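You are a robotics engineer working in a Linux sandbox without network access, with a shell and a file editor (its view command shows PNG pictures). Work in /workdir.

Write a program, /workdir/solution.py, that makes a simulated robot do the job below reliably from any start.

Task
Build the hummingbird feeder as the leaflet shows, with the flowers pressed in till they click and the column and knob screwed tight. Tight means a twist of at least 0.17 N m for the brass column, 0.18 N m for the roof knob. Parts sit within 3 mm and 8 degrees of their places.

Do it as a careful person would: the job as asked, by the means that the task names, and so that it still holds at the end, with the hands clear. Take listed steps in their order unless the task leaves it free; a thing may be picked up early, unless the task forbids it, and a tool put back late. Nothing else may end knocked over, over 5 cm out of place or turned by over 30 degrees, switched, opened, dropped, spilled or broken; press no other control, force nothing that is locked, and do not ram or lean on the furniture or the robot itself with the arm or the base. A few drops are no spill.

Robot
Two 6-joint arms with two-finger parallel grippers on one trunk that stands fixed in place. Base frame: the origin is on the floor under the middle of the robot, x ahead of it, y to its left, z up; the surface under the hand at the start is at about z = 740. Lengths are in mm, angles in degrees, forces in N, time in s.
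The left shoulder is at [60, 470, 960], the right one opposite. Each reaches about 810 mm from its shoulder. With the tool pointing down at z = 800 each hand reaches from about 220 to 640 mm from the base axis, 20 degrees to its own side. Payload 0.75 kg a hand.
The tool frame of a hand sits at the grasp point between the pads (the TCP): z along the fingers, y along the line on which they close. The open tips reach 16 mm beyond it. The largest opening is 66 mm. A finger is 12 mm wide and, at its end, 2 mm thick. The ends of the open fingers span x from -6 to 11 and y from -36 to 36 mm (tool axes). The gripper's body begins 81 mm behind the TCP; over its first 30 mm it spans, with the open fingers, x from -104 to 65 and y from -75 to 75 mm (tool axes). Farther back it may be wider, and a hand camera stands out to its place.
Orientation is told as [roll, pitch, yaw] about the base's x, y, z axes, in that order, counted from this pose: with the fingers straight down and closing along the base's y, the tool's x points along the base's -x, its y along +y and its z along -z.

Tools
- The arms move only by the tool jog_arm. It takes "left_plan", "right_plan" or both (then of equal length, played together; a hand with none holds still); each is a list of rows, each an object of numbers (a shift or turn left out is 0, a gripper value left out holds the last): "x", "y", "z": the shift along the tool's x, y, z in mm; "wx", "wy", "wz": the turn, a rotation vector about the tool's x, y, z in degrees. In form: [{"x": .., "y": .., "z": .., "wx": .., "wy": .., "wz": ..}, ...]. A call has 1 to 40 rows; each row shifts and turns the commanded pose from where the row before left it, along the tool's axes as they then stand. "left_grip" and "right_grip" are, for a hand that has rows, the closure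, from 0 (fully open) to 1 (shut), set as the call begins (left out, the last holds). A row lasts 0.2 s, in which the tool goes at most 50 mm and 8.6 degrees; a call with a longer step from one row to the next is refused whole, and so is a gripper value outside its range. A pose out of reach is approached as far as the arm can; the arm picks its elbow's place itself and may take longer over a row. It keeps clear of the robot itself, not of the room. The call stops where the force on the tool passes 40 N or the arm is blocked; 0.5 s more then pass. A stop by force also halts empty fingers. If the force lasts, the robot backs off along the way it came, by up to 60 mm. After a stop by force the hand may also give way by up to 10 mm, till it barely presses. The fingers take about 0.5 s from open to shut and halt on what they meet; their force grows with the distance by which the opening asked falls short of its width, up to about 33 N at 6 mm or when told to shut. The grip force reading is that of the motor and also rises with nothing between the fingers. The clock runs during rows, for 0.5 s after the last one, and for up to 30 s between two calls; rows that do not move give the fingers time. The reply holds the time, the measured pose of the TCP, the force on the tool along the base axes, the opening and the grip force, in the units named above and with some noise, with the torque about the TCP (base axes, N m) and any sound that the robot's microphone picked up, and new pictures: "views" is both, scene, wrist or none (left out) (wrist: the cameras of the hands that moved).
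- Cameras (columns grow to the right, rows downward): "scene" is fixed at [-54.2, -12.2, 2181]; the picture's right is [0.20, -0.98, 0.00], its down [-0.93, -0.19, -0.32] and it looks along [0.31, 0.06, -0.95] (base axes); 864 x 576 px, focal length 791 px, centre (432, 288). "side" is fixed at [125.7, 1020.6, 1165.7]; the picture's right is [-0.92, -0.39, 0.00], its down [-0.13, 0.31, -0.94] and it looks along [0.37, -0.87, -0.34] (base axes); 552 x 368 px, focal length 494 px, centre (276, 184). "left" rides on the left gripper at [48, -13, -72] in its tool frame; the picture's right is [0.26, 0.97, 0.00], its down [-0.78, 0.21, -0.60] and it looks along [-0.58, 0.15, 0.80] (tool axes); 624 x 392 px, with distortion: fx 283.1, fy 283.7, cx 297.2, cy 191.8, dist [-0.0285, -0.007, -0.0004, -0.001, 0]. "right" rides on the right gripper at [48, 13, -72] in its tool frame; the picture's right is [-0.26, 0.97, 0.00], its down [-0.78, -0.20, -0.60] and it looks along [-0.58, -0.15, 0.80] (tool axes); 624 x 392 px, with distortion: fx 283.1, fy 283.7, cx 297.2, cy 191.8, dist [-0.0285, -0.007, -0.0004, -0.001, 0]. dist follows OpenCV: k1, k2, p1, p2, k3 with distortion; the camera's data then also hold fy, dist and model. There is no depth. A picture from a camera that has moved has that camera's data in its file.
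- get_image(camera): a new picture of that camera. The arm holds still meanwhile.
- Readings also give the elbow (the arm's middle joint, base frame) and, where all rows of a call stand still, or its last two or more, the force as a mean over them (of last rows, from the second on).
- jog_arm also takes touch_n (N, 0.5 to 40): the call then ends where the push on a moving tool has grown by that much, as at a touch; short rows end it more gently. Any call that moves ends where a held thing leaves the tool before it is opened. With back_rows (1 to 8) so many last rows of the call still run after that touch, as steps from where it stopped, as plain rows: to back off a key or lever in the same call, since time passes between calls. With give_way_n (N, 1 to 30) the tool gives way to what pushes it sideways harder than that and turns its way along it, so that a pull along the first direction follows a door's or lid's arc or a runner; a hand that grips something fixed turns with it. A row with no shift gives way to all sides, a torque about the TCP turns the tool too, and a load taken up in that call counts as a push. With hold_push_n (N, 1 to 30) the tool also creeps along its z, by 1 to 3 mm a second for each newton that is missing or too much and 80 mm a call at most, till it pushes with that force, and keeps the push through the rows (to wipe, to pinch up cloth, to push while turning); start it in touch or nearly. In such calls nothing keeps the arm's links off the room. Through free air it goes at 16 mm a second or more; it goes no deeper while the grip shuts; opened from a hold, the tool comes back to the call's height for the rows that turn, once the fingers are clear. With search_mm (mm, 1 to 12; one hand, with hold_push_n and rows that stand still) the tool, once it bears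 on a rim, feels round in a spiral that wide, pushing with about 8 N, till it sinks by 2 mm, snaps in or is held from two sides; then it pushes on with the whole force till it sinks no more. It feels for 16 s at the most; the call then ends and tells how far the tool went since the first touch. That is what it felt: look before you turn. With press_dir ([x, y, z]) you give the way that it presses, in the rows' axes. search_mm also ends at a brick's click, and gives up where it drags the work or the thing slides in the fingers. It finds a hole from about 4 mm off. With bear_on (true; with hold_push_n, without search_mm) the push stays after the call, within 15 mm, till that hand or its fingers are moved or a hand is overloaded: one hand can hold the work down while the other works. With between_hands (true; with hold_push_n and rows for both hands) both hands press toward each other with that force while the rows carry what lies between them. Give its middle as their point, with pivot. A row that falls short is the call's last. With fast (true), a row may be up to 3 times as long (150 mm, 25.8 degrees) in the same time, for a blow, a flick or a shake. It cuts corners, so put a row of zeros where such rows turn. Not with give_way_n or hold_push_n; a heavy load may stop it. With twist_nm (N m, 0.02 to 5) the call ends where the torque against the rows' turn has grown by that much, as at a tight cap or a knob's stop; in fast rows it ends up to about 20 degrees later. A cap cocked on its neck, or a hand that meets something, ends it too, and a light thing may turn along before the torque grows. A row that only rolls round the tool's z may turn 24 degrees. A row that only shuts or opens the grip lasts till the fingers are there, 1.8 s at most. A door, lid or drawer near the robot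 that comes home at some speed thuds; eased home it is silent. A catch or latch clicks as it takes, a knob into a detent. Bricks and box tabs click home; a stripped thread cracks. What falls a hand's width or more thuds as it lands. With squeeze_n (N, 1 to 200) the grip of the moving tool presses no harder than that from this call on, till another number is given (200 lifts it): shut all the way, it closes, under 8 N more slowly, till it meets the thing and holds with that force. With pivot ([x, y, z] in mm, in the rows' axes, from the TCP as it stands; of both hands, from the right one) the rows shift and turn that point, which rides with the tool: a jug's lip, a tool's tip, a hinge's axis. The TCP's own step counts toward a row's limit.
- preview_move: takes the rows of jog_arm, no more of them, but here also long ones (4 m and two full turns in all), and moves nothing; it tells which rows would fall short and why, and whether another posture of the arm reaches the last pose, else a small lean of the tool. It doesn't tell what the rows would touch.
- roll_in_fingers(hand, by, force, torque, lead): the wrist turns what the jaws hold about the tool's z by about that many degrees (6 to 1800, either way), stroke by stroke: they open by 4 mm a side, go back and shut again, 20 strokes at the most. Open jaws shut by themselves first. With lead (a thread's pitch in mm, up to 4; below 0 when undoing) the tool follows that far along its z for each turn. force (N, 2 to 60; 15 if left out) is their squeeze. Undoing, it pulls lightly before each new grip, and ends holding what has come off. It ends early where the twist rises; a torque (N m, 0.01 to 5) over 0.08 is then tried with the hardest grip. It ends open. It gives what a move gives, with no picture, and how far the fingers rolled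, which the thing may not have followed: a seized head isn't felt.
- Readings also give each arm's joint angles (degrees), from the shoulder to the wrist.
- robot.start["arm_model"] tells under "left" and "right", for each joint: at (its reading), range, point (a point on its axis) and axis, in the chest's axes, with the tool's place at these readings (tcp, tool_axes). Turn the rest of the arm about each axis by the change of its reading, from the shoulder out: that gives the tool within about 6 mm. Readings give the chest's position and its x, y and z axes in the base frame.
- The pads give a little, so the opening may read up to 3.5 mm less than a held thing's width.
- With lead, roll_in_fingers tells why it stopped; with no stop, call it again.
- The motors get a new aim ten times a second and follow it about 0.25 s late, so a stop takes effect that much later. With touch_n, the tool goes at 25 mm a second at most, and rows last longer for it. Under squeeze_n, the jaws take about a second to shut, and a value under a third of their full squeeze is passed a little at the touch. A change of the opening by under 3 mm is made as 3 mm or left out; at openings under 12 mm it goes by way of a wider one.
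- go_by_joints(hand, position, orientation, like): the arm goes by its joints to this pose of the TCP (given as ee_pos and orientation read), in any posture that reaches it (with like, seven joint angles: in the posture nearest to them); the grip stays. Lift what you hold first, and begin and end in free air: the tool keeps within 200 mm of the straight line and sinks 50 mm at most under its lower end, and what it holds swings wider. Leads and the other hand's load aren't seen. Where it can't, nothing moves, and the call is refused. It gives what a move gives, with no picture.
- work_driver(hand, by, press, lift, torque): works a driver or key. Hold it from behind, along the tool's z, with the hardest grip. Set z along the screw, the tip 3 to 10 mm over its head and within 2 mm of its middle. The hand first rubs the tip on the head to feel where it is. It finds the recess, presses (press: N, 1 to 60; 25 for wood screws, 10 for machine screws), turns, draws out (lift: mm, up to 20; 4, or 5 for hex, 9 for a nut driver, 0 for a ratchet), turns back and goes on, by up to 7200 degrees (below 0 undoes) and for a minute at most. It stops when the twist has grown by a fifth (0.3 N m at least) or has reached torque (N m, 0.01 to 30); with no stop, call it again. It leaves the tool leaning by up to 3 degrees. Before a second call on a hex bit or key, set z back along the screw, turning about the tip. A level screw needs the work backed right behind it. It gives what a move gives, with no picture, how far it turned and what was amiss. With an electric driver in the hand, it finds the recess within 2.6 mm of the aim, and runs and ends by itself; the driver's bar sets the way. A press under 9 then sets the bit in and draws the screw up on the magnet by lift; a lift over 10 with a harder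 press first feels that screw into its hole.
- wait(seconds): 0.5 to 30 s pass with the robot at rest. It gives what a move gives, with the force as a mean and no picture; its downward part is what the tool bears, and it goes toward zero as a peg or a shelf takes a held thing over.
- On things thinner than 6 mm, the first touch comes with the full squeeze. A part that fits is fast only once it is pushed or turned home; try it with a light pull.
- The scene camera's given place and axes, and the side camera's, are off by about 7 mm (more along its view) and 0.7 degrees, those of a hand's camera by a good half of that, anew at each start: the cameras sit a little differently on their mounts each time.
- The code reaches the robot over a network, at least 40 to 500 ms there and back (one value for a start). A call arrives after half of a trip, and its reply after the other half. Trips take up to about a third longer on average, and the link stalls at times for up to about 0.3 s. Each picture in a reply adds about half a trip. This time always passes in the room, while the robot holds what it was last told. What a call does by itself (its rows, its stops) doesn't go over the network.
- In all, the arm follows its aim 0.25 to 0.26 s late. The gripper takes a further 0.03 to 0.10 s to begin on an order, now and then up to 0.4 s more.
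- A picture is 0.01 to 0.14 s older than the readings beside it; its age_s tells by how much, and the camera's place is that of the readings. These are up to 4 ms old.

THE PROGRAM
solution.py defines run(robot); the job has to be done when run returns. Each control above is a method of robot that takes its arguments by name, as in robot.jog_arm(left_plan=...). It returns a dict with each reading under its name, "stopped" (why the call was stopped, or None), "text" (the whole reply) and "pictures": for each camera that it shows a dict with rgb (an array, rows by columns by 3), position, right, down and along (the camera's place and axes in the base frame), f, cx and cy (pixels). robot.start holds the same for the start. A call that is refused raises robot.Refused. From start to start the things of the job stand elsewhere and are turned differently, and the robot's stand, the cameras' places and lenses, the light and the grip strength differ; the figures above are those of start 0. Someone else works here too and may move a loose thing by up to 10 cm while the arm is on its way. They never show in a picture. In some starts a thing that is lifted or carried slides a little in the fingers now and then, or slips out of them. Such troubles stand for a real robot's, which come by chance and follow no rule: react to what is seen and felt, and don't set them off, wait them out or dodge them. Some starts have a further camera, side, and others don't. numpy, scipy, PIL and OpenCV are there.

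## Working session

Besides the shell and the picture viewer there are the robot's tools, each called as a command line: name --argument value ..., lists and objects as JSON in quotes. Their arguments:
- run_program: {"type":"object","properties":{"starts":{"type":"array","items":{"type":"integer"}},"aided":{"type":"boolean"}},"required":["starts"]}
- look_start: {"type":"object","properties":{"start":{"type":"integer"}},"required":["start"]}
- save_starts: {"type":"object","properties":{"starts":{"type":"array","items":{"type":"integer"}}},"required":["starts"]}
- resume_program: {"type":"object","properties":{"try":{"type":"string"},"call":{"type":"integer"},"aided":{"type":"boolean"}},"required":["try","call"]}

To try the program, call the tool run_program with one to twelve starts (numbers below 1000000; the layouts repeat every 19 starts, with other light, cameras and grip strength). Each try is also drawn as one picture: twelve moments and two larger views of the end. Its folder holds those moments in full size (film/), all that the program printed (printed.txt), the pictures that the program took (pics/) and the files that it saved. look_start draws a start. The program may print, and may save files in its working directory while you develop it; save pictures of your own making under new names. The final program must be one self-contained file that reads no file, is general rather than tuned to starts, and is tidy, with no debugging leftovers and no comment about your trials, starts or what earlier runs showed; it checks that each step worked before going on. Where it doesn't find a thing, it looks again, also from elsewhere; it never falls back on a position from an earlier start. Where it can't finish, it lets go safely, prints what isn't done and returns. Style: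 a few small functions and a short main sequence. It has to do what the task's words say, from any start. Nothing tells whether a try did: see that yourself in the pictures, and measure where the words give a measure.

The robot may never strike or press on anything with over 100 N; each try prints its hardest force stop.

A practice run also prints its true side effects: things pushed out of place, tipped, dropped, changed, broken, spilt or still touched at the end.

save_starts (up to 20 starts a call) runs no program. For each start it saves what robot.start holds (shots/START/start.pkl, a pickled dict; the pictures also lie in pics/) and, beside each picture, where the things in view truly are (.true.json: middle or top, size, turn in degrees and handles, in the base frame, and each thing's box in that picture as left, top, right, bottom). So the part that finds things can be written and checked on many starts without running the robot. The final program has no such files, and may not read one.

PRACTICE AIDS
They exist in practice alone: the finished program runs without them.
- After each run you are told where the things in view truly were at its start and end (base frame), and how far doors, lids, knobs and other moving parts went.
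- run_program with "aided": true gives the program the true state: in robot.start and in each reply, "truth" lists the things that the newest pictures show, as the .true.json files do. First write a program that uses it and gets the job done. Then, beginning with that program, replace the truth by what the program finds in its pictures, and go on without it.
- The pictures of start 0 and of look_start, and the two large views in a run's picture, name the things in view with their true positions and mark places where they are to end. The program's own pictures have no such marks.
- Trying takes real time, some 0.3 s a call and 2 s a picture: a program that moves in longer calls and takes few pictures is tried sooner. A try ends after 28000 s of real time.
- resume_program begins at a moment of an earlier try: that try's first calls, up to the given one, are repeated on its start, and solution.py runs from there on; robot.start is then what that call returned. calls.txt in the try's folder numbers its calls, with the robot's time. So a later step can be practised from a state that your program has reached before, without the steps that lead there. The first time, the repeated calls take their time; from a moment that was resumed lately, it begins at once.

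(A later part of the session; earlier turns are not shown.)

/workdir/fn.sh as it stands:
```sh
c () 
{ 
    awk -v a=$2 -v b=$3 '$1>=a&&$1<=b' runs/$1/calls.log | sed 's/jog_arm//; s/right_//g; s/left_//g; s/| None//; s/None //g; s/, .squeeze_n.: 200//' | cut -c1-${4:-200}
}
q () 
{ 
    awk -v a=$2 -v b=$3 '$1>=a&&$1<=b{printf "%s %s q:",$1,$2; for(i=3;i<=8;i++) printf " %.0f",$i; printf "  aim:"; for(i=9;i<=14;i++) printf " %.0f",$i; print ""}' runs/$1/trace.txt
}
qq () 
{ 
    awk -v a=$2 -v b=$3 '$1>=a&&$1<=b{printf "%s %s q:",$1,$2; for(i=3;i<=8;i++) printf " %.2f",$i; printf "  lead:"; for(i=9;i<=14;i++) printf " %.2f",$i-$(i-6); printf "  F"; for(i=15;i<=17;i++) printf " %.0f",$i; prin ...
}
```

```bash
cd /workdir; ls; wc -l src/*; . fn.sh; c 050_start66 440 600 200 | head -200
```

```text
__pycache__
arm.py
build.py
core.py
dev.py
dev2.py
devkit.py
dump.py
ed.py
exp.py
final.py
fn.sh
geo.py
gfit.py
lg.sh
lib0.py
mont.py
old
pics
pk.py
plot.py
pv.py
runs
shots
solution.py
src
start0
sw.py
t1.py
t10.py
t11.py
t12.py
t13.py
t14.py
t15.py
t16.py
t17.py
t18.py
t19.py
t2.py
t20.py
t21.py
t22.py
t23.py
t24.py
t25.py
t26.py
t27.py
t28.py
t29.py
t3.py
t30.py
t31.py
t32.py
t33.py
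t34.py
t35.py
t36.py
t37.py
t38.py
t39.py
t39b.py
t4.py
t40.py
t41.py
t42.py
t43.py
t44.py
t45.py
t46.py
t47.py
t48.py
t49.py
t5.py
t50.py
t51.py
t52.py
t53.py
t54.py
t55.py
t56.py
t57.py
t58.py
t59.py
t6.py
t60.py
t61.py
t62.py
t63.py
t64.py
t65.py
t66.py
t7.py
t8.py
t9.py
v
      0 src/__pycache__
    205 src/a_geometry.py
    285 src/b_vision.py
    208 src/c_arm.py
     95 src/d_parts.py
    211 src/d_search.py
    208 src/e_paths.py
    249 src/f_job.py
    266 src/g_steps.py
    185 src/h_build.py
   1912 total
440 806.0  {'plan': 3} | [451.2, 51.6, 899.2] [-4.7, 47.3, -95.4] [-2.6, -0.6, 15.1] [0.32, -0.08, -0.13] 26.2 31.1  
441 807.2  {'plan': 3} | [451.1, 51.5, 899.1] [-4.4, 47.3, -95.1] [0.0, 1.2, 17.9] [0.27, -0.08, -0.06] 26.2 31.0  
442 808.5  {'plan': 3} | [451.2, 51.6, 898.7] [-4.2, 47.3, -94.8] [1.3, 2.6, 21.2] [0.2, -0.04, -0.03] 26.2 31.2  
443 809.7  {'plan': 3} | [451.1, 51.4, 897.8] [-4.8, 47.2, -95.6] [1.3, 3.1, 22.6] [0.4, -0.12, -0.23] 26.2 31.1  heard: snap
444 810.9  {'plan': 3} | [451.3, 51.7, 898.0] [-4.7, 47.8, -95.3] [4.3, 3.3, 7.5] [-0.19, 0.09, 0.17] 26.2 31.4  
445 811.9  {'plan': 1, 'grip': 0.4363636363636363} | [451.4, 51.1, 897.0] [-4.5, 47.5, -95.0] [0.0, 1.6, 2.2] [0.01, 0.02, -0.03] 37.4 0.0  
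446 813.4  {'plan': 4} | [448.2, 16.3, 899.9] [-7.1, 45.4, -97.0] [6.3, 6.7, -2.1] [0.06, -0.05, -0.14] 37.4 0.1  
447 814.4  {'plan': 1, 'grip': 0.0} | [447.1, 15.0, 899.2] [-7.3, 45.0, -96.9] [2.2, 3.2, -1.7] [0.07, -0.09, -0.08] 66.0 0.1  
448 821.5  {'plan': 23} | [331.1, 417.5, 1022.8] [-3.1, -0.6, -10.8] [3.9, -1.7, 1.2] [0.0, -0.06, -0.02] 66.0 0.0  
449 828.3  {'plan': 30, 'grip': 0.0} | [299.1, -451.0, 820.8] [0.7, 46.6, -93.2] [0.0, -1.1, 2.0] [0.11, 0.05, 0.05] 66.0 0.1  
450 828.3 get_image {'camera': 'right'}  | taken
451 829.9  {'plan': 1, 'grip': 0.28787878787878785} | [295.5, -441.0, 801.8] [-0.8, 44.7, -92.3] [1.4, -1.1, 3.0] [0.12, 0.0, 0.06] 46.9 0.0  
452 831.4  {'plan': 4} | [293.8, -428.5, 786.7] [-1.3, 45.0, -92.8] [1.7, -1.4, 2.3] [0.09, 0.04, 0.09] 46.9 0.0  
453 832.4  {'plan': 2} | [294.5, -422.5, 778.9] [-1.7, 44.9, -93.2] [1.7, -0.7, 2.3] [0.14, 0.02, 0.07] 46.9 0.1  
454 833.6  {'plan': 3} | [293.7, -412.3, 769.3] [-1.3, 44.8, -93.5] [3.5, -0.5, 1.2] [0.13, 0.01, 0.06] 46.9 0.1  
455 836.4  {'plan': 1, 'squeeze_n': 5, 'grip': 1.0} | [293.1, -411.1, 768.9] [-1.6, 44.7, -93.6] [1.9, 0.0, 5.3] [-0.01, -0.09, -0.01] 26.9 6.4  
456 837.2  {'plan': 1, 'grip': 1.0} | [293.2, -411.0, 768.9] [-1.5, 44.7, -93.7] [1.3, -0.5, 3.5] [0.1, 0.06, 0.05] 26.2 31.0  
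457 838.2  {'plan': 2} | [289.6, -409.1, 809.5] [-2.9, 44.9, -94.6] [3.7, -1.9, -4.7] [-0.12, -0.07, -0.05] 26.2 31.2  
458 847.2  {'plan': 40} | [473.6, -289.1, 992.9] [6.5, -17.1, 52.6] [-5.7, -2.0, -1.7] [-0.02, 0.12, 0.04] 26.2 30.7  
459 854.8  {'plan': 35} | [456.4, 111.1, 940.6] [-1.0, 44.6, -138.2] [1.8, 1.6, 3.0] [-0.07, 0.11, 0.0] 26.2 30.9  
460 854.8 get_image {'camera': 'right'}  | taken
461 859.5  {'plan': 17} | [446.4, 239.6, 959.9] [1.4, -47.7, -87.2] [-2.6, 0.9, -0.3] [0.03, 0.09, -0.08] 66.0 0.0  
462 859.5 get_image {'camera': 'left'}  | taken
463 869.9  {'plan': 40} | [254.0, 317.3, 986.5] [9.0, -48.5, -1.8] [0.9, -0.2, 1.0] [-0.1, 0.08, -0.1] 66.0 0.0  
464 873.5  {'plan': 15} | [292.1, 131.9, 935.6] [2.7, -53.2, 3.7] [-1.9, 4.5, 0.8] [0.11, -0.04, 0.17] 66.0 0.0  
465 873.5 get_image {'camera': 'left'}  | taken
466 876.7  {'plan': 1} | [446.1, 114.8, 931.4] [-3.5, 43.2, -141.5] [-5.8, -11.9, -0.1] [0.13, -0.05, 0.01] 26.2 31.2  
467 878.5  {'plan': 6} | [446.0, 114.6, 910.4] [-4.2, 43.4, -143.1] [-0.1, -1.7, 1.8] [0.0, -0.01, 0.04] 26.2 30.7  
468 880.0  {'plan': 4} | [445.7, 115.1, 902.5] [-4.3, 42.9, -143.2] [0.1, -1.1, 1.7] [-0.15, 0.05, -0.02] 26.2 30.4  
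469 881.2  {'plan': 3} | [445.4, 114.5, 898.5] [-4.6, 43.0, -143.7] [-0.2, -2.0, 1.6] [0.25, -0.16, 0.07] 26.2 31.2  
470 882.4  {'plan': 3} | [445.9, 114.1, 895.0] [-4.3, 42.6, -143.4] [-1.2, -2.8, 3.6] [0.11, -0.13, 0.06] 26.2 31.3  
471 883.9  {'plan': 3} | [446.2, 113.9, 894.5] [-4.4, 42.7, -143.7] [0.7, 0.3, 7.4] [0.26, -0.07, 0.06] 26.2 31.0  
472 885.1  {'plan': 3} | [446.3, 113.9, 894.1] [-4.4, 42.7, -143.6] [5.9, 10.9, 12.6] [-0.08, -0.05, -0.04] 26.2 30.7  
473 886.3  {'plan': 3} | [446.0, 114.0, 893.5] [-4.0, 42.9, -143.2] [2.3, 3.1, 12.3] [0.25, -0.18, 0.05] 26.2 30.2  
474 887.5  {'plan': 3} | [445.9, 113.9, 893.2] [-4.2, 42.8, -143.5] [5.4, 5.8, 13.2] [0.21, -0.21, 0.01] 26.2 30.5  heard: snap
475 888.8  {'plan': 3} | [446.3, 114.4, 893.2] [-4.1, 42.7, -143.4] [-0.7, -1.3, 3.3] [0.1, 0.04, -0.01] 26.2 30.4  
476 889.6  {'plan': 1, 'grip': 0.4363636363636363} | [446.1, 114.5, 891.6] [-3.8, 42.7, -143.1] [1.2, 3.3, 6.2] [-0.02, -0.04, -0.01] 37.1 0.0  
477 890.8  {'plan': 3} | [419.6, 90.2, 895.5] [-2.4, 39.8, -142.4] [6.3, 9.8, -1.6] [-0.01, 0.05, -0.01] 37.4 0.1  
478 893.3  {'plan': 1, 'grip': 0.0} | [417.2, 91.3, 908.7] [-2.7, 40.8, -142.1] [2.5, 4.6, 0.5] [-0.05, 0.03, -0.03] 66.0 0.0  heard: pop, pop
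479 894.7  {'plan': 4} | [256.7, 126.2, 954.7] [3.9, -53.1, 2.4] [-0.5, 0.7, -3.6] [-0.14, 0.05, -0.13] 66.0 0.1  
480 895.5  {'plan': 1, 'grip': 0.0} | [256.5, 126.2, 955.1] [3.8, -53.1, 2.5] [-0.1, -0.3, -3.3] [-0.11, 0.02, -0.15] 66.0 0.2  
481 897.6  {'plan': 7, 'grip': 0.0} | [254.0, 123.8, 1013.6] [3.9, -52.9, 2.3] [0.0, -0.5, -3.2] [-0.1, 0.02, -0.17] 66.0 0.1  
482 898.8  {'plan': 3} | [391.9, 71.3, 939.9] [-2.6, 40.6, -142.1] [4.8, 7.7, -0.3] [0.11, -0.07, 0.05] 66.0 0.0  
483 899.6  {'plan': 1, 'grip': 0.0} | [391.1, 70.8, 939.5] [-2.5, 40.5, -142.1] [4.5, 6.7, -0.9] [0.15, -0.02, 0.07] 66.0 0.0  
484 901.7  {'plan': 7, 'grip': 0.0} | [388.7, 69.2, 994.7] [-2.0, 39.9, -141.6] [0.8, -0.4, -4.0] [0.09, -0.08, 0.06] 66.0 0.1  
485 910.4  {'plan': 40} | [331.8, -410.2, 1025.1] [2.9, -3.8, 13.6] [4.8, 1.4, 1.2] [-0.01, -0.14, 0.01] 66.0 0.1  
486 911.4  {'plan': 2} | [324.1, -415.9, 1022.8] [3.6, -2.5, 8.6] [2.0, 0.5, 1.3] [0.05, -0.08, 0.0] 66.0 0.1  
487 916.9  {'plan': 24} | [327.9, 261.1, 983.2] [-0.4, -37.4, -60.9] [3.3, -1.7, 0.9] [0.07, 0.14, -0.12] 66.0 0.1  
488 916.9 get_image {'camera': 'left'}  | taken
489 921.3  {'plan': 17} | [255.4, 203.9, 974.6] [-1.0, -33.9, -29.5] [1.6, 1.0, -0.1] [-0.16, 0.04, -0.07] 66.0 0.2  
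490 921.3 get_image {'camera': 'left'}  | taken
491 926.4  {'plan': 21} | [326.1, 417.2, 1024.0] [-3.9, -0.7, -11.2] [-2.9, -0.3, -1.3] [-0.01, -0.18, 0.02] 66.0 0.1  
492 932.2  {'plan': 25} | [253.2, -3.6, 967.1] [0.3, -33.4, 25.0] [-1.6, -4.1, 0.0] [-0.1, 0.01, -0.06] 66.0 0.1  
493 932.2 get_image {'camera': 'right'}  | taken
494 937.1  {'plan': 20} | [412.9, -92.3, 977.2] [1.2, -36.9, 84.7] [0.5, -0.7, -0.5] [-0.07, 0.05, 0.04] 66.0 0.0  
495 937.1 get_image {'camera': 'right'}  | taken
496 968.3  {'plan': 14} | [327.6, -416.0, 1017.6] [3.6, -0.8, 8.6] [3.5, 0.3, 1.1] [0.06, -0.11, 0.01] 66.0 0.0  
497 973.3  {'plan': 21} | [369.0, 148.4, 1084.2] [-2.8, 0.5, -47.9] [-5.0, 5.5, -3.4] [-0.08, -0.15, 0.04] 66.0 0.1  
498 973.3 get_image {'camera': 'left'}  | taken
499 977.3  {'plan': 15} | [416.9, 250.0, 1026.6] [-0.9, -32.3, -91.7] [4.7, -2.5, 0.5] [0.07, 0.08, -0.09] 66.0 0.1  
500 977.3 get_image {'camera': 'left'}  | taken
501 983.0  {'plan': 24} | [257.5, 111.6, 1017.7] [1.4, -27.1, -1.9] [0.9, -2.2, 1.8] [0.02, 0.04, -0.02] 66.0 0.1  
502 983.0 get_image {'camera': 'left'}  | taken
503 988.7  {'plan': 24} | [327.7, 418.3, 1018.2] [-3.3, 0.5, -10.4] [3.1, -1.5, 1.0] [0.06, 0.02, 0.01] 66.0 0.0  
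504 994.9  {'plan': 27} | [248.3, 52.1, 989.6] [-0.8, -38.5, 12.4] [-0.4, -4.7, -0.5] [-0.11, 0.05, -0.08] 66.0 0.1  
505 994.9 get_image {'camera': 'right'}  | taken
506 1000.6  {'plan': 24} | [454.9, -69.6, 996.7] [1.4, -42.0, 100.8] [6.2, 4.3, 0.8] [-0.08, 0.01, 0.11] 66.0 0.1  
507 1000.6 get_image {'camera': 'right'}  | taken
508 1006.5  {'plan': 19} | [324.4, -417.8, 1016.4] [3.4, -0.5, 8.4] [5.0, 1.3, 1.9] [0.03, 0.15, 0.04] 66.0 0.0  
509 1011.0  {'plan': 19, 'grip': 0.0} | [439.3, 145.2, 965.0] [-0.6, 7.9, 48.5] [-4.6, 4.5, -2.1] [0.01, 0.07, 0.02] 66.0 0.1  
510 1011.0 get_image {'camera': 'left'}  | taken
511 1012.1  {'plan': 1, 'grip': 0.4545454545454546} | [439.8, 141.6, 945.6] [-0.5, 7.8, 49.8] [1.1, -0.1, 2.9] [0.12, 0.16, -0.04] 36.0 0.1  
512 1013.5  {'plan': 4} | [439.9, 141.9, 926.1] [-0.7, 7.7, 50.3] [0.9, -0.3, 2.5] [0.1, 0.09, -0.02] 36.0 0.1  
513 1014.6  {'plan': 2} | [439.6, 140.2, 916.2] [-0.7, 7.6, 50.3] [1.1, -0.5, 2.3] [0.13, 0.14, -0.03] 36.0 0.0  
514 1016.0  {'plan': 3} | [438.2, 138.4, 899.2] [-0.8, 7.8, 50.4] [1.8, -1.1, 2.0] [0.18, 0.08, -0.01] 36.0 0.0  
515 1016.8  {'plan': 1} | [438.2, 140.1, 898.4] [-0.5, 7.9, 50.5] [2.1, -2.1, -2.1] [0.02, 0.0, 0.01] 36.0 0.0  
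516 1017.7  {'plan': 1} | [438.5, 139.1, 900.4] [-0.7, 7.9, 50.5] [0.6, -0.2, -3.5] [-0.07, -0.14, 0.0] 36.0 0.0  
517 1018.5  {'plan': 1} | [438.8, 139.2, 901.2] [-0.8, 7.7, 50.4] [2.3, -1.3, -2.4] [-0.11, -0.08, 0.04] 36.0 0.0  
518 1019.9  {'plan': 1, 'squeeze_n': 5, 'grip': 1.0} | [438.5, 138.9, 903.5] [-0.7, 7.8, 50.2] [0.0, 0.7, -0.6] [-0.1, -0.16, 0.02] 27.2 3.6  
519 1021.2  {'plan': 1, 'grip': 1.0} | [438.6, 138.8, 904.0] [-0.7, 7.8, 50.2] [0.2, 0.2, -0.6] [-0.06, -0.15, -0.02] 26.2 31.4  
520 1022.5  {'plan': 3} | [438.6, 138.8, 903.2] [-0.8, 7.7, 50.2] [6.6, -5.4, 1.5] [0.07, 0.21, -0.04] 26.2 32.3  
521 1023.7  {'plan': 3} | [438.4, 138.9, 903.2] [-0.8, 7.7, 50.2] [7.2, -4.0, 4.7] [0.1, 0.25, -0.08] 26.2 31.8  
522 1025.0  {'plan': 3} | [438.0, 139.2, 903.4] [-0.7, 7.7, 50.4] [1.3, -1.1, -0.4] [-0.04, -0.05, 0.05] 26.2 32.5  
523 1026.2  {'plan': 3} | [438.0, 139.5, 903.1] [-0.7, 7.7, 50.3] [0.0, 1.2, 1.8] [-0.18, -0.12, 0.12] 26.2 31.9  
524 1027.4  {'plan': 3} | [438.1, 139.6, 902.9] [-0.8, 7.7, 50.3] [6.3, -4.1, 9.5] [-0.09, 0.23, 0.05] 26.2 31.0  
525 1028.7  {'plan': 3} | [438.0, 139.7, 902.8] [-0.8, 7.7, 50.2] [4.0, -1.6, 9.0] [-0.17, 0.09, 0.03] 26.2 32.0  
526 1029.9  {'plan': 3} | [438.0, 139.8, 902.7] [-0.9, 7.6, 50.2] [8.6, -4.4, 14.9] [0.03, 0.21, 0.03] 26.2 32.0  
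527 1031.1  {'plan': 3} | [437.9, 139.9, 902.7] [-0.9, 7.6, 50.2] [7.9, -5.5, 15.9] [0.02, 0.17, 0.03] 26.2 31.5  
528 1032.3  {'plan': 3} | [437.9, 139.9, 902.7] [-0.9, 7.6, 50.2] [7.5, -5.1, 17.0] [-0.01, 0.09, 0.04] 26.2 32.1  
529 1033.6  {'plan': 3} | [437.9, 140.0, 902.6] [-1.0, 7.6, 50.3] [10.0, -4.7, 22.1] [-0.05, 0.23, 0.03] 26.2 31.5  
530 1034.8  {'plan': 3} | [437.9, 140.2, 902.6] [-1.0, 7.6, 50.2] [1.4, -0.7, 20.0] [-0.21, 0.04, 0.04] 26.2 32.3  
531 1036.1  {'plan': 3} | [437.9, 140.3, 902.6] [-0.9, 7.7, 50.2] [0.4, -0.8, 19.7] [-0.32, -0.16, 0.05] 26.2 32.0  
532 1037.3  {'plan': 3} | [438.0, 140.3, 902.5] [-0.9, 7.7, 50.2] [1.2, -0.9, 25.1] [-0.18, -0.1, 0.05] 26.2 32.3  
533 1038.5  {'plan': 3} | [438.0, 140.3, 902.4] [-0.9, 7.7, 50.2] [7.3, -4.3, 29.8] [-0.08, 0.17, -0.01] 26.2 32.2  
534 1039.8  {'plan': 3} | [437.8, 140.0, 902.8] [-1.0, 7.4, 50.2] [5.3, -2.1, 2.5] [0.15, 0.23, -0.04] 26.2 32.0  
535 1040.8  {'plan': 1, 'grip': 0.4363636363636363} | [437.4, 139.0, 903.1] [-1.0, 7.7, 50.3] [2.3, -2.3, -0.7] [0.13, 0.1, -0.06] 37.4 0.0  
536 1042.2  {'plan': 4} | [435.1, 143.2, 940.2] [-0.1, 7.9, 50.2] [-0.2, 0.3, -3.7] [-0.13, -0.12, 0.03] 37.4 0.1  
537 1043.2  {'plan': 1, 'grip': 0.0} | [435.5, 143.6, 940.7] [-0.2, 7.7, 50.1] [1.0, -1.7, -2.1] [-0.06, -0.01, -0.01] 66.0 0.0  
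538 1044.7  {'plan': 4} | [438.1, 146.8, 985.0] [0.1, 7.8, 49.7] [0.1, -0.3, -4.0] [-0.1, -0.14, -0.01] 66.0 0.1  
539 1045.5  {'plan': 1, 'grip': 0.0} | [438.1, 146.9, 985.5] [0.0, 7.8, 49.7] [0.9, -0.2, -2.5] [-0.1, -0.15, 0.02] 66.0 0.0  
540 1047.3  {'plan': 5, 'grip': 0.0} | [437.5, 147.7, 1033.8] [-0.4, 7.7, 49.0] [-7.0, 5.6, -3.8] [-0.07, -0.2, 0.01] 66.0 0.1  
541 1048.3  {'plan': 2, 'grip': 0.0} | [321.3, -419.3, 1025.3] [3.4, -0.1, 8.4] [0.7, -0.7, -3.8] [0.07, -0.12, 0.0] 66.0 0.0  
542 1054.9  {'plan': 29} | [322.0, 264.6, 980.6] [-1.5, -37.2, -60.8] [2.8, -0.9, 0.5] [-0.03, 0.08, -0.09] 66.0 0.1  
543 1054.9 get_image {'camera': 'left'}  | taken
544 1059.3  {'plan': 17} | [250.6, 206.8, 974.1] [-1.2, -34.0, -29.5] [2.2, -0.8, 0.1] [-0.12, -0.02, -0.06] 66.0 0.0  
545 1059.3 get_image {'camera': 'left'}  | taken
546 1064.4  {'plan': 21} | [325.2, 418.4, 1024.5] [-3.6, -0.4, -10.9] [-3.1, -0.8, -1.7] [0.04, -0.15, 0.02] 66.0 0.1  
547 1070.3  {'plan': 26} | [249.1, 3.9, 971.4] [0.7, -34.1, 26.2] [-1.2, -5.7, -1.2] [0.07, -0.01, 0.05] 66.0 0.1  
548 1070.3 get_image {'camera': 'right'}  | taken
549 1075.3  {'plan': 20} | [408.9, -88.1, 975.1] [1.4, -37.1, 85.0] [1.5, 1.4, 0.1] [0.0, -0.13, -0.04] 66.0 0.0  
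550 1075.3 get_image {'camera': 'right'}  | taken
551 1101.5  {'plan': 14} | [326.0, -416.7, 1018.3] [3.5, -0.8, 8.6] [4.3, 1.6, 1.7] [0.01, -0.04, 0.04] 66.0 0.1  
552 1106.4  {'plan': 21} | [364.5, 146.8, 1083.4] [-2.4, 0.8, -48.0] [-4.6, 5.8, -4.9] [-0.09, -0.16, 0.02] 66.0 0.0  
553 1106.4 get_image {'camera': 'left'}  | taken
554 1110.3  {'plan': 15} | [416.6, 250.9, 1028.1] [-1.0, -32.4, -91.8] [4.6, -1.4, 0.9] [0.08, 0.11, -0.09] 66.0 0.1  
555 1110.3 get_image {'camera': 'left'}  | taken
556 1116.1  {'plan': 24} | [255.2, 111.8, 1017.4] [1.3, -27.1, -1.7] [0.4, -0.7, 0.0] [-0.14, 0.04, -0.05] 66.0 0.1  
557 1116.1 get_image {'camera': 'left'}  | taken
558 1121.8  {'plan': 24} | [329.2, 417.3, 1018.1] [-3.2, 0.6, -10.6] [3.4, 0.1, 0.9] [0.0, -0.01, 0.03] 66.0 0.1  
559 1127.9  {'plan': 27} | [243.0, 52.2, 990.7] [-0.4, -38.5, 11.8] [0.0, -6.7, -1.1] [-0.02, 0.06, -0.02] 66.0 0.0  
560 1127.9 get_image {'camera': 'right'}  | taken
561 1133.6  {'plan': 24} | [455.3, -70.5, 997.1] [1.2, -42.2, 100.7] [6.5, 3.5, 2.0] [-0.11, 0.08, 0.11] 66.0 0.1  
562 1133.6 get_image {'camera': 'right'}  | taken
563 1139.3  {'plan': 19} | [326.0, -417.1, 1019.7] [3.5, -1.1, 8.3] [3.5, 1.2, 0.3] [0.02, -0.13, -0.02] 66.0 0.0  
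564 1143.9  {'plan': 19, 'grip': 0.0} | [432.4, 135.2, 965.4] [-0.6, -1.7, -103.0] [-6.3, 4.7, -1.8] [-0.14, -0.13, 0.0] 66.0 0.1  
565 1143.9 get_image {'camera': 'left'}  | taken
566 1145.6  {'plan': 1, 'grip': 0.4545454545454546} | [433.2, 132.8, 943.0] [-0.8, -1.8, -100.6] [0.7, -0.5, 1.6] [0.15, 0.1, -0.01] 36.0 0.0  
567 1146.8  {'plan': 3} | [435.7, 133.7, 926.7] [-0.7, -1.8, -100.5] [0.5, -0.2, 2.0] [0.14, 0.15, -0.01] 36.0 0.1  
568 1147.8  {'plan': 2} | [435.0, 133.6, 914.7] [-0.5, -1.9, -100.5] [1.1, -0.3, 2.5] [0.11, 0.16, -0.01] 36.0 0.0  
569 1149.1  {'plan': 3} | [435.4, 133.2, 900.9] [-0.6, -1.9, -100.5] [0.9, -1.3, 2.7] [0.1, 0.13, 0.02] 36.0 0.1  
570 1150.5  {'plan': 1, 'squeeze_n': 5, 'grip': 1.0} | [435.3, 133.2, 899.3] [-0.5, -1.9, -100.4] [2.2, -2.3, 6.3] [0.14, 0.15, -0.01] 27.2 4.3  
571 1151.8  {'plan': 1, 'grip': 1.0} | [435.4, 133.2, 899.2] [-0.4, -1.9, -100.4] [1.8, -1.4, 6.1] [0.15, 0.12, -0.03] 26.5 30.4  
572 1153.1  {'plan': 3} | [435.6, 133.2, 899.1] [-0.3, -2.0, -100.4] [-0.4, -1.3, 9.2] [-0.04, -0.08, -0.07] 26.5 30.2  
573 1154.3  {'plan': 3} | [435.6, 133.2, 899.0] [-0.3, -2.0, -100.4] [-0.5, -1.2, 10.2] [-0.07, -0.08, -0.02] 26.5 30.1  
574 1155.5  {'plan': 3} | [435.4, 133.4, 899.0] [-0.3, -2.1, -100.4] [-1.4, 0.5, 11.9] [-0.12, -0.12, 0.0] 26.5 30.3  
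575 1156.8  {'plan': 3} | [435.5, 133.4, 898.8] [-0.2, -2.1, -100.4] [4.2, -4.7, 18.8] [0.14, 0.23, -0.04] 26.5 30.1  
576 1158.0  {'plan': 3} | [435.6, 133.5, 898.7] [-0.1, -2.1, -100.5] [5.8, -6.7, 20.6] [0.08, 0.16, -0.04] 26.5 29.9  
577 1159.2  {'plan': 3} | [435.4, 133.7, 898.6] [-0.1, -2.2, -100.3] [8.6, -5.7, 25.7] [0.13, 0.18, -0.03] 26.5 30.0  
578 1160.5  {'plan': 3} | [435.4, 133.8, 898.5] [-0.1, -2.2, -100.4] [2.6, -4.6, 24.1] [0.13, 0.05, 0.02] 26.5 30.1  
579 1161.7  {'plan': 3} | [435.5, 133.8, 898.4] [-0.1, -2.2, -100.4] [1.3, -1.1, 24.6] [-0.05, -0.16, -0.04] 26.5 30.4  
580 1162.9  {'plan': 3} | [435.3, 133.9, 898.3] [-0.1, -2.2, -100.4] [-1.0, -0.8, 23.2] [-0.11, -0.3, -0.04] 26.5 30.4  
581 1164.2  {'plan': 3} | [435.7, 133.9, 897.9] [-0.1, -2.2, -100.3] [8.2, -7.3, 34.5] [0.2, 0.06, -0.08] 26.5 30.2  
582 1165.4  {'plan': 3} | [435.8, 133.9, 897.7] [-0.1, -2.2, -100.3] [6.4, -6.0, 34.0] [0.18, -0.03, -0.05] 26.5 29.9  
583 1166.6  {'plan': 3} | [436.0, 133.9, 896.8] [0.0, -2.2, -100.4] [6.1, -6.2, 34.8] [0.05, -0.23, -0.09] 26.5 29.8  
584 1167.9  {'plan': 3} | [435.8, 133.7, 896.8] [0.1, -2.3, -100.5] [0.7, -1.8, -0.7] [0.05, -0.08, -0.02] 25.8 29.2 | stopped in row 3 (left hand): the force on the tool passed its limit at 40 N (the
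585 1169.8  {'plan': 6} | [434.7, 135.0, 949.0] [-0.7, -1.8, -100.6] [0.6, -0.3, -4.5] [-0.13, -0.13, -0.01] 25.8 28.3  
586 1170.6  {'plan': 1, 'grip': 0.0} | [322.4, -418.4, 1024.4] [3.8, -0.3, 8.1] [0.6, 0.8, -4.0] [-0.03, -0.17, -0.01] 66.0 0.0  
587 1174.8  {'plan': 18} | [328.6, 419.0, 1021.7] [-3.4, 0.0, -11.1] [4.4, -0.1, -0.2] [-0.01, 0.12, 0.0] 25.8 29.0  
588 1180.8  {'plan': 26} | [248.7, 4.2, 970.7] [1.0, -34.2, 25.6] [-0.4, -4.3, -0.7] [-0.14, 0.03, -0.1] 66.0 0.1  
589 1180.8 get_image {'camera': 'right'}  | taken
590 1185.7  {'plan': 20} | [408.6, -85.5, 977.2] [1.2, -37.7, 85.9] [4.5, 2.9, 1.1] [-0.05, 0.11, 0.1] 66.0 0.0  
591 1185.7 get_image {'camera': 'right'}  | taken
592 1201.2  {'plan': 15} | [325.3, -417.9, 1017.2] [3.3, -0.5, 8.1] [5.2, 1.9, 0.6] [0.07, -0.01, 0.03] 66.0 0.1  
593 1205.8  {'plan': 16} | [412.6, 263.5, 813.8] [-1.9, -0.5, -44.3] [-3.2, 2.5, 1.0] [0.12, 0.21, 0.04] 25.8 28.5  
594 1205.8 get_image {'camera': 'left'}  | taken
595 1207.3  {'plan': 1} | [414.9, 265.4, 790.5] [-1.7, -0.4, -44.8] [0.5, -0.8, 1.7] [0.07, 0.19, 0.04] 25.8 28.2  
596 1208.1  {'plan': 1} | [412.4, 269.2, 781.7] [-1.4, 0.5, -44.7] [0.1, -0.1, 0.7] [0.09, 0.2, 0.05] 25.8 28.7  
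597 1209.0  {'plan': 1} | [412.2, 270.3, 778.0] [-1.8, 0.7, -44.2] [-1.3, 0.9, 1.0] [0.02, -0.07, -0.02] 25.8 28.4  
598 1210.2  {'plan': 3} | [413.0, 268.2, 773.4] [-1.6, 0.2, -44.4] [0.4, -0.1, 1.7] [0.09, 0.18, 0.02] 25.8 28.6  
599 1211.4  {'plan': 3} | [412.1, 269.0, 770.2] [-1.7, 0.5, -44.5] [-4.0, 0.8, 6.9] [0.13, 0.15, 0.0] 25.8 28.3  
600 1212.7  {'plan': 3} | [412.4, 269.0, 770.1] [-1.7, 0.5, -44.5] [-6.8, 3.4, 12.9] [0.19, 0.19, 0.0] 25.8 28.7  wc: src/__pycache__: Is a directory
```

```bash
cd /workdir; cat src/h_build.py
```

```text
from g_steps import *  # BUILD


# ---------------------------------------------------------------- the steps of the leaflet

PITCH = 1.25
TIGHT = .36  # N m as read, of which the wrist's friction takes a part


def look_round(job):
    for offset in (0, 20, -15):
        views = job.survey(offset)
        if calibrate(job.arms, views) and job.take_stock(views):
            job.views = views  # DEV
            return
    raise Trouble('not all parts were found')


def place_foot(job):
    """Clears a site at which a hand can screw from straight above, and slides the foot there with all that is on it."""
    job.site = building_site(job)
    for part in job.beside():
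        if not job.covered() and leeway(job, part.kind, part.middle()[:2], job.site[None]) < 0:
            goals = sum(rests(job, part, [part.kind.lying * (lean(part.pose) > 25)]), [])
            set_down(job, *fetch(job, part, goals, 35))
    for _ in range(5):
        if job.on_site():
            return
        slide(job)
    raise Trouble('the foot is not at its site')


def put_on(job, kind, level, entries=(STUD, POST)):
    """Lowers a part with a hole to its level, past the heights at which it meets a stud or the post."""
    part = job.next_part(kind)
    arm, seat = insert(job, part, job.foot, turned(lift(level), 4 * (kind.sides == 4)), [round(entry - level) for entry in entries])
    T = job.foot.pose @ seat @ inv(arm.hold)
    T, height = pose([*arm.miss(T)[:2], 0]) @ T, arm.miss(T)[2]
    body = apply(inv(arm.hold), BODY)
    low = max(1, STUD + 6 - level - body[norm(body[:, :2], axis=1) < 20, 2].min(initial=999))
    for height in np.linspace(height, low, 2 + int(abs(height - low) / 25))[1:]:
        arm.move(lift(height) @ T, step=5)
    print('  lowered', round(low), arm.miss(T), arm.force())  # DEV
    release(arm)
    job.add(part, level, [arm.look(), arm.other.look()])


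def press_in(job, port):
    """Presses a flower into a port of the cover until it clicks."""
    part, cover = job.next_part(FLOWER), job.built[-1]
    arm, seat = insert(job, part, cover, turned(pose([*port, -7]), 0), [12])
    lead = arm.aim - arm.q
    T = arm.tool()  # DEV
    try:
        for _ in range(14):
            if not arm.latched:
                check_width(arm)
                arm.press(3.5)
                print('   press', arm.miss(T)[:3], arm.force())  # DEV
        arm.steer(arm.q + lead + arm.yielding(-2 * UP))
        print('   eased', arm.miss(T)[:3], arm.force())  # DEV
        release(arm)
    finally:
        if arm.latched:
            arm.load = None
            job.loose.remove(part)
            job.flowers.append(seat)
            cover.kind = cover.kind.with_flower(port)
    if not arm.latched:
        raise Trouble('the flower does not click')


def wound_back(arm, part):
    """The tool's pose on a part's axis from which the wrist has half a turn ahead of it."""
    grasps = [F @ part.grasp(0) @ pose([PAD[0, 3], 0, 0]) for F in facets(part.kind, part.pose)]
    return min(grasps, key=lambda T: abs(arm.solve(T, USUAL)[5] + 90))


def tighten(arm):
    """Turns on in small steps with the hardest grip; tells whether it is tight. The whole feeder may turn before TIGHT is read."""
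    arm.grip(0)
    twists = [0, 0, 0]
    while len(twists) < 36 and np.mean(twists[-3:]) < TIGHT:
        arm.roll(3)
        twists.append(arm.twist())
    print('   tighten', np.round(twists[3:], 2))  # DEV
    return len(twists) < 36 or np.mean(twists[-6:]) > .75 * TIGHT


def screw_down(job, level):
    """Screws the topmost part down to its level, half a turn at a time, and tightens it."""
    part, snug = job.built[-1], False
    arm = min(job.arms, key=lambda arm: norm(part.pose[:2, 3] - arm.shoulder[:2]))
    reach_for(job, arm, part, wound_back(arm, part))
    for _ in range(24):
        start, tight = arm.q[5], snug and tighten(arm)
        if not snug:
            arm.grip(0, squeeze=12)
            arm.roll(180, twist_nm=.12)
        print('   stroke', (arm.q[5] - start).round(), (arm.tool() @ lift(8))[:3, 3] - part.pose[:3, 3], arm.width, arm.twist().round(2))  # DEV
        snug = bool(arm.reply['stopped']) or arm.twist() > .15
        part.level = max(level, part.level - PITCH * (arm.q[5] - start) / 360)
        arm.grip(part.width + 11)
        if tight:
            withdraw(arm)
            part.level = level
            return job.check_top([arm.look()] + job.look_at(arm.other, part.middle(), 120, [45, 55]))
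        arm.roll(-90 - arm.q[5])
        job.track_turned([arm.look()])
        arm.settle(wound_back(arm, part), 1, 2, tries=4)
    raise Trouble(f'the {part.kind.name} does not get tight')


STEPS = [('foot', place_foot), ('ant moat', put_on, MOAT, 18), ('spacer', put_on, SPACER, 52), ('perch ring', put_on, PERCH, 86),
         ('basin', put_on, BASIN, 106), ('cover', put_on, COVER, 134), *[('flower', press_in, port) for port in PORTS],
         ('column', put_on, COLUMN, 160, [STUD]), ('screwing the column', screw_down, 154), ('roof', put_on, ROOF, 192, [221]),
         ('knob', put_on, KNOB, 233, [238]), ('screwing the knob', screw_down, 226)]


# ---------------------------------------------------------------- the main sequence

def back_off(job):
    """Takes both hands out of the way, letting go of what is in the feeder."""
    for arm in job.arms:
        if arm.load and (arm.load in job.built or arm.width < arm.load.width - 6 or job.engaged(arm.tool() @ arm.hold)):
            arm.load = None
        if not arm.load and arm.tool()[2, 3] < TABLE + 270:
            (release if arm.squeezing() else withdraw)(arm)
        arm.move(lift(np.clip(TABLE + 290 - arm.tool()[2, 3], 0, 60)) @ arm.tool(), step=10, opening=None if arm.load else OPEN)


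def empty_hands(job):
    for arm in job.arms:
        if arm.load:
            job.park(arm.other)
            put_aside(job, arm)


def attempt(job, step, *details):
    """Does a step; after trouble, looks where things are now and tries again."""
    job.slot, loose = [], len(job.loose)
    for tries in range(10):
        try:
            if tries:
                back_off(job)
                job.find_feeder()
                empty_hands(job)
                if job.busy in job.loose:
                    job.find(job.busy)
            if step is not place_foot and tries < 5 and job.badly_placed():
                place_foot(job)
            return step(job, *details)
        except MISHAPS as trouble:
            print('Trouble:', trouble)
            print('TROUBLE at call', job.robot.n, '' if isinstance(trouble, Trouble) else __import__('traceback').format_exc())  # DEV
            if len(job.loose) < loose:
                return attempt(job, back_off)
    raise Trouble('this step keeps going wrong')


def clear_hands(job):
    for _ in range(4):
        try:
            back_off(job)
            empty_hands(job)
            for arm in job.arms:
                job.park(arm)
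            return
        except MISHAPS as trouble:
            print('Trouble:', trouble)


def run(robot):
    job, steps = Job(robot), list(STEPS)
    try:
        look_round(job)
        save(job, 'survey')  # DEV
        while steps:
            attempt(job, *steps[0][1:])
            steps.pop(0)
            save(job, len(STEPS) - len(steps))  # DEV
        print('The feeder is built.')
    except MISHAPS as trouble:
        print(f'Giving up, as {trouble}. Not done:', ', '.join(step[0] for step in steps))
    clear_hands(job)
```

```bash
cd /workdir; cat src/g_steps.py
```

```text
from f_job import *  # BUILD


# ---------------------------------------------------------------- handling parts

def nearest(poses, T):
    """The pose that is turned most like T."""
    return min(poses, key=lambda other: norm((other - T)[:3, :3]))


def look_closely(job, arm, part):
    view, kind = arm.look(), part.kind
    if part in job.built:
        return job.track([view])
    score, T = refit(kind, part.pose, pose(part.middle()), view, (0, 1), [4, 4, .7, .5, .5, 5])
    print('  seen', twist(inv(part.pose) @ T), round(score, 2), round(colour_match(kind, T, [view]), 2))  # DEV
    if not convincing(score, .45, kind, T, [view]):
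        raise Trouble(f'the {kind.name} is not where it was')
    part.pose = T


def reach_for(job, arm, part, T):
    """Looks at a part from close by, and brings the open fingers round it, at about the pose T; gives that pose as corrected."""
    job.busy, facet = part, max(facets(part.kind, part.pose), key=lambda F: F[:3, 1] @ T[:3, 1])
    back = next((back for back in (65, 50, 40) if strain(arm, T @ lift(-back)) < np.inf), 30)
    job.park(arm.other)
    job.failed.append(T)
    job.travel(arm, T @ lift(-back), opening=OPEN)
    look_closely(job, arm, part)
    T = nearest(facets(part.kind, part.pose), facet) @ inv(facet) @ T
    roomy = part.kind.small and not part.handle and Room(job, arm, but=part).gap(apply(T, fingers(part.width + 20))) > 8
    arm.move(T @ lift(-12 - back / 2), opening=part.width + (20 if roomy else 9))
    for back, across, height in ((25, 1.5, 4), (14, 1.5, 4), (0, .8, 1.5)):
        arm.move(T @ lift(-back), step=6)
        if norm(arm.settle(T @ lift(-back), across, height)) > 6:
            raise Trouble(f'something keeps the fingers from the {part.kind.name}')
    return T


def take_hold(job, arm, part, T):
    """Grips a part; gives its pose in the tool's frame, as it was meant to be."""
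    T = reach_for(job, arm, part, T)
    if part.kind.small:
        arm.grip(0, squeeze=5)
        print('  touched', arm.width, arm.reply[arm.side + '_finger_force'])  # DEV
    arm.grip(0)
    print('  gripped', arm.width, arm.miss(T)[:3], arm.reply[arm.side + '_finger_force'])  # DEV
    hold = inv(T) @ part.pose
    arm.load, arm.hold, arm.latched = part, untwist(twist(inv(arm.tool()) @ T) * [1, 0, 1, 0, 1, 0]) @ hold, False
    check_width(arm)
    job.failed.pop()
    return hold


def check_width(arm):
    if not -5.5 < arm.width - arm.load.width < 3.5:
        raise Trouble(f'the {arm.load.kind.name} is not in the fingers')


def check_hold(arm, least=.28):
    """Looks at how the load sits in the fingers; gives that view."""
    check_width(arm)
    view, pad = arm.look(), arm.tool() @ PAD
    score, T = refit(arm.load.kind, arm.tool() @ arm.hold, pad, view, (0, 2), [2, .6, 2, .5, 3, .5], tips=range(-32, 33, 8))
    print('  hold', twist(inv(pad) @ T @ inv(arm.hold) @ PAD), round(score, 2), arm.width)  # DEV
    if score < least:
        raise Trouble(f'the {arm.load.kind.name} has shifted in the fingers')
    arm.hold = inv(arm.tool()) @ T
    return view


def withdraw(arm):
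    arm.move(arm.tool() @ lift(-min(45, arm.reach_left(arm.tool()) * 1.8)), step=15)
    arm.grip(OPEN)


def release(arm):
    """Opens the fingers a little, and draws them back."""
    if arm.load:
        arm.load.pose, arm.load = arm.tool() @ arm.hold, None
    arm.grip(arm.width + 11)
    withdraw(arm)


def peck(arm, T, depth):
    """Sets the load down lightly at T; gives the height at which it came to rest. If it didn't sink this deep, it is raised again."""
    arm.settle(lift(4) @ T, .6, tries=4)
    hover = arm.aim
    arm.move(lift(-2) @ T, step=2)
    heights = [arm.miss(T)[2]]
    log = [arm.miss(T)[:3].round(1)]  # DEV
    while heights[-1] > -depth and arm.force()[2] < 14 and (len(heights) < (4 if arm.force()[2] > 3 else 7) or heights[-2] - heights[-1] > .7):
        arm.press(2.5)
        heights.append(arm.miss(T)[2])
        log.append(arm.miss(T)[:3].round(1))  # DEV
    print('   peck', *log, arm.force())  # DEV
    check_width(arm)
    if heights[-1] > -depth:
        arm.steer(hover + arm.yielding(4 * UP))
    return heights[-1]


def feel_in(arm, seat, entry, pitch):
    """Pecks in a spiral at the height of an entry over the tool's last pose; tells whether the load went in."""
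    T, depth, rise = lift(entry) @ seat, min(6.5, entry - 2), 0
    arm.move(lift(6) @ T, step=4)
    for k in range(10):
        height = peck(arm, pose(pitch * k ** .5 * spin('z', 137.5 * k)[:3, 0] + rise * UP) @ T, depth)
        rise += max(0, height)
        if height <= -depth or rise > 8:
            break
    return height <= -depth


def set_down(job, arm, goal):
    """Puts the load on the table."""
    part = arm.load
    job.travel(arm, lift(35) @ goal @ inv(arm.hold))
    check_hold(arm, least=0)
    T = goal @ inv(arm.hold)
    arm.settle(lift(8) @ T, 1.2, 3)
    for height in (2, -1, -4):
        arm.move(lift(height) @ T, step=2)
        if arm.miss(T)[2] > height + 2:
            break
    print('  set down', arm.miss(T), arm.force())  # DEV
    release(arm)
    part.pose = lift(goal[2, 3] - part.pose[2, 3]) @ part.pose


def put_aside(job, arm):
    """Puts the load down on a free place, or back where it was."""
    kind, room = arm.load.kind, Room(job, arm)
    places = [T for tilt in {0, kind.lying} for T in free_places(job, arm.load, tilt, 20 if tilt else 360)]
    goals = [arm.load.pose] + [goal for T in places for goal in turned(T, 12)]
    set_down(job, arm, min(goals, key=lambda goal: room.hardship(goal @ inv(arm.hold), arm.width + 10, 35)))


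def pick_up(job, part, goals, above):
    """Lifts a part; gives the arm, where to bring it, and whether that is one of the goals."""
    arm, T, end, final = plan(job, part, goals, above)
    goal = end @ take_hold(job, arm, part, T)
    arm.move(lift(45) @ arm.tool())
    check_width(arm)
    return arm, goal, final


def pull_free(job, part):
    """Slides the lying column by its stud away from anything that leaves no room for a finger."""
    room, failures = Room(job, job.arms[0], but=part), sum(norm(T[:3, 3] - part.middle()) < 35 for T in job.failed)
    if room.gap(apply(part.pose, [part.grip * UP])) > 25 + 4 * failures:
        return
    shifts = [shift for shift in ring(30, 0, 12) if shift[0] > min(0, job.edge + 15 - part.middle()[0])]
    shift = max(shifts, key=lambda shift: sum(room.gap(part.points() + share * shift) for share in (.3, .6, 1)))
    print('  pull free', room.gap(apply(part.pose, [part.grip * UP])), shift)  # DEV
    with part.held_at(73, 7):
        arm, T, _, _ = plan(job, part, facets(COLUMN, part.pose), 10)
        take_hold(job, arm, part, T)
        T = pose(shift) @ arm.tool()
        arm.move(T, step=3)
        arm.settle(T, 3, 3, tries=3)
        release(arm)


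def fetch(job, part, goals, above):
    """Takes a part so that it can be brought to one of the goals; gives the arm and that goal."""
    if part.kind is COLUMN and lean(part.pose) > 45:
        pull_free(job, part)
    for _ in range(5):
        upturned = part.upturned
        arm, goal, final = pick_up(job, part, sum(rests(job, part, [100]), []) if upturned else goals, 35 if upturned else above)
        if final and not upturned:
            return arm, goal
        set_down(job, arm, goal)
        if upturned:
            job.find(part)
    raise Trouble(f'the {part.kind.name} does not come to hand')


def insert(job, part, base, seats, entries):
    """Brings a part over one of some seats on a part of the feeder, and gets it in at each height where they meet.

    Gives the arm and the seat.
    """
    if job.engaged(part.pose):
        arm, T, _, _ = plan(job, part, [part.pose], 10)
        take_hold(job, arm, part, T)
        return arm, nearest(seats, inv(base.pose) @ part.pose)
    arm, goal = fetch(job, part, [lift(8) @ base.pose @ seat for seat in seats], entries[-1] + 28)
    seat = nearest(seats, inv(base.pose) @ goal)
    job.slot = [inv(job.foot.pose) @ base.pose @ lift(height) @ seat for height in [*range(0, entries[-1] - 4, 5), entries[-1]]]
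    job.travel(arm, lift(entries[-1] + 36) @ base.pose @ seat @ inv(arm.hold))
    for yaw, pitch in ((0, .55), (4, .7), (-4, .9)):
        views = [check_hold(arm)] + job.watch(arm.other, (base.pose @ seat)[:3, 3] + (entries[-1] + 10) * UP)
        job.shots = views  # DEV
        job.track(views)
        seat = nearest(seats, inv(base.pose) @ arm.tool() @ arm.hold) @ spin('z', yaw * (part.kind.sides == 4))
        T = base.pose @ seat @ inv(arm.hold)
        arm.settle(lift(entries[-1] + 28) @ T, 1.2, 4)
        if all(feel_in(arm, T, entry, pitch) for entry in entries):
            return arm, seat
        arm.move(lift(entries[-1] + 36) @ T, step=5)
    raise Trouble(f'the {part.kind.name} does not go in')


def drag(arm, goal, bear=0):
    """Slides what the hand grips over the table, bearing so many newtons of it to keep it from tipping."""
    for _ in range(40):
        miss = -arm.miss(goal @ inv(arm.hold))
        print('   drag', miss.round(1), arm.force(), arm.width)  # DEV
        if norm(miss[:2]) < 4 and abs(miss[5]) < 3:
            break
        check_width(arm)
        share, rise = min(.8, 16 / norm(miss[:2]), 12 / abs(miss[5])), np.clip(1.2 * (arm.force()[2] + bear), -8, 8) * (bear > 0)
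        arm.push([*miss[:2] * share, rise + min(0, miss[2] + 2) / 2 * (rise <= 0)], miss[5] * share * UP, step=4)
    arm.slack = np.zeros(6)
    arm.push(arm.tool()[:3, 3] - arm.tool(arm.aim)[:3, 3] + 5 * UP, step=5)


def slide_by_post(job):
    """Slides the foot, which is too heavy to carry, to its site, with a corner of the post ahead."""
    arm, T, end, _ = plan(job, job.foot, facets(FOOT, pose([*job.site, TABLE], 45 * UP)), 10, lambda tilts: abs(tilts - 30))
    goal = end @ take_hold(job, arm, job.foot, T)
    start = arm.tool()
    for _ in range(12):
        if arm.force()[2] < -8 or arm.miss(start)[2] > 2:
            break
        arm.push(4 * UP)
    drag(arm, goal, bear=9.5)
    return arm


def wire_grasp(job, perch, shift):
    """The arm and the tool's pose for moving the feeder by its perch ring, as nearly in line with the shift as can be."""
    options = []
    for room in (Room(job, arm, but=perch) for arm in job.arms):
        for angle, tilt, roll in itertools.product((angle for angle in range(0, 360, 15) if angle % 90), (36, 42, 50), (-90, 90)):
            F = perch.pose @ spin('z', angle)
            T = F @ pose([-75.4, 0, 3]) @ spin('y', -tilt) @ DOWN @ spin('z', roll) @ inv(PAD)
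            askew = wrap(bearing(F[:, 0]) - bearing(shift), 180) ** 2 / 10 + 20 * (F[:3, 0] @ shift > 0)
            options.append((room.hardship(T, 15, 0) + strain(room.arm, T @ lift(-50)) + strain(room.arm, pose(shift) @ T) + askew, room.arm, T))
    cost, arm, T = min(options, key=first)
    print('  wire grasp', arm.side, round(cost), 'tilt', round(180 - lean(T)), 'heading', round(bearing(T[:, 2])), 'shift', shift, round(bearing(shift)), arm.solve(T, USUAL).round())  # DEV
    if cost > 400:
        raise Trouble('no way to grasp the perch ring')
    return arm, T


def slide_by_ring(job):
    """Slides the feeder some way toward its site, once the parts cover the post."""
    perch, shift = job.built[3], np.r_[job.site - job.foot.pose[:2, 3], 0]
    shift /= 1 + norm(shift) // 60
    arm, T = wire_grasp(job, perch, shift)
    with perch.held_at(3, 6):
        take_hold(job, arm, perch, T)
        drag(arm, pose(shift) @ perch.pose)
    return arm


def slide(job):
    """Slides the feeder toward its site, and sees where it has got to."""
    arm = slide_by_ring(job) if job.covered() else slide_by_post(job)
    job.line_up(arm.tool() @ arm.hold @ inv(arm.load.pose))
    arm.load = None
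    release(arm)
    job.track([arm.look()] + job.look_at(arm.other, apply(job.foot.pose, 130 * UP), 120, [40]), reach=30)
```

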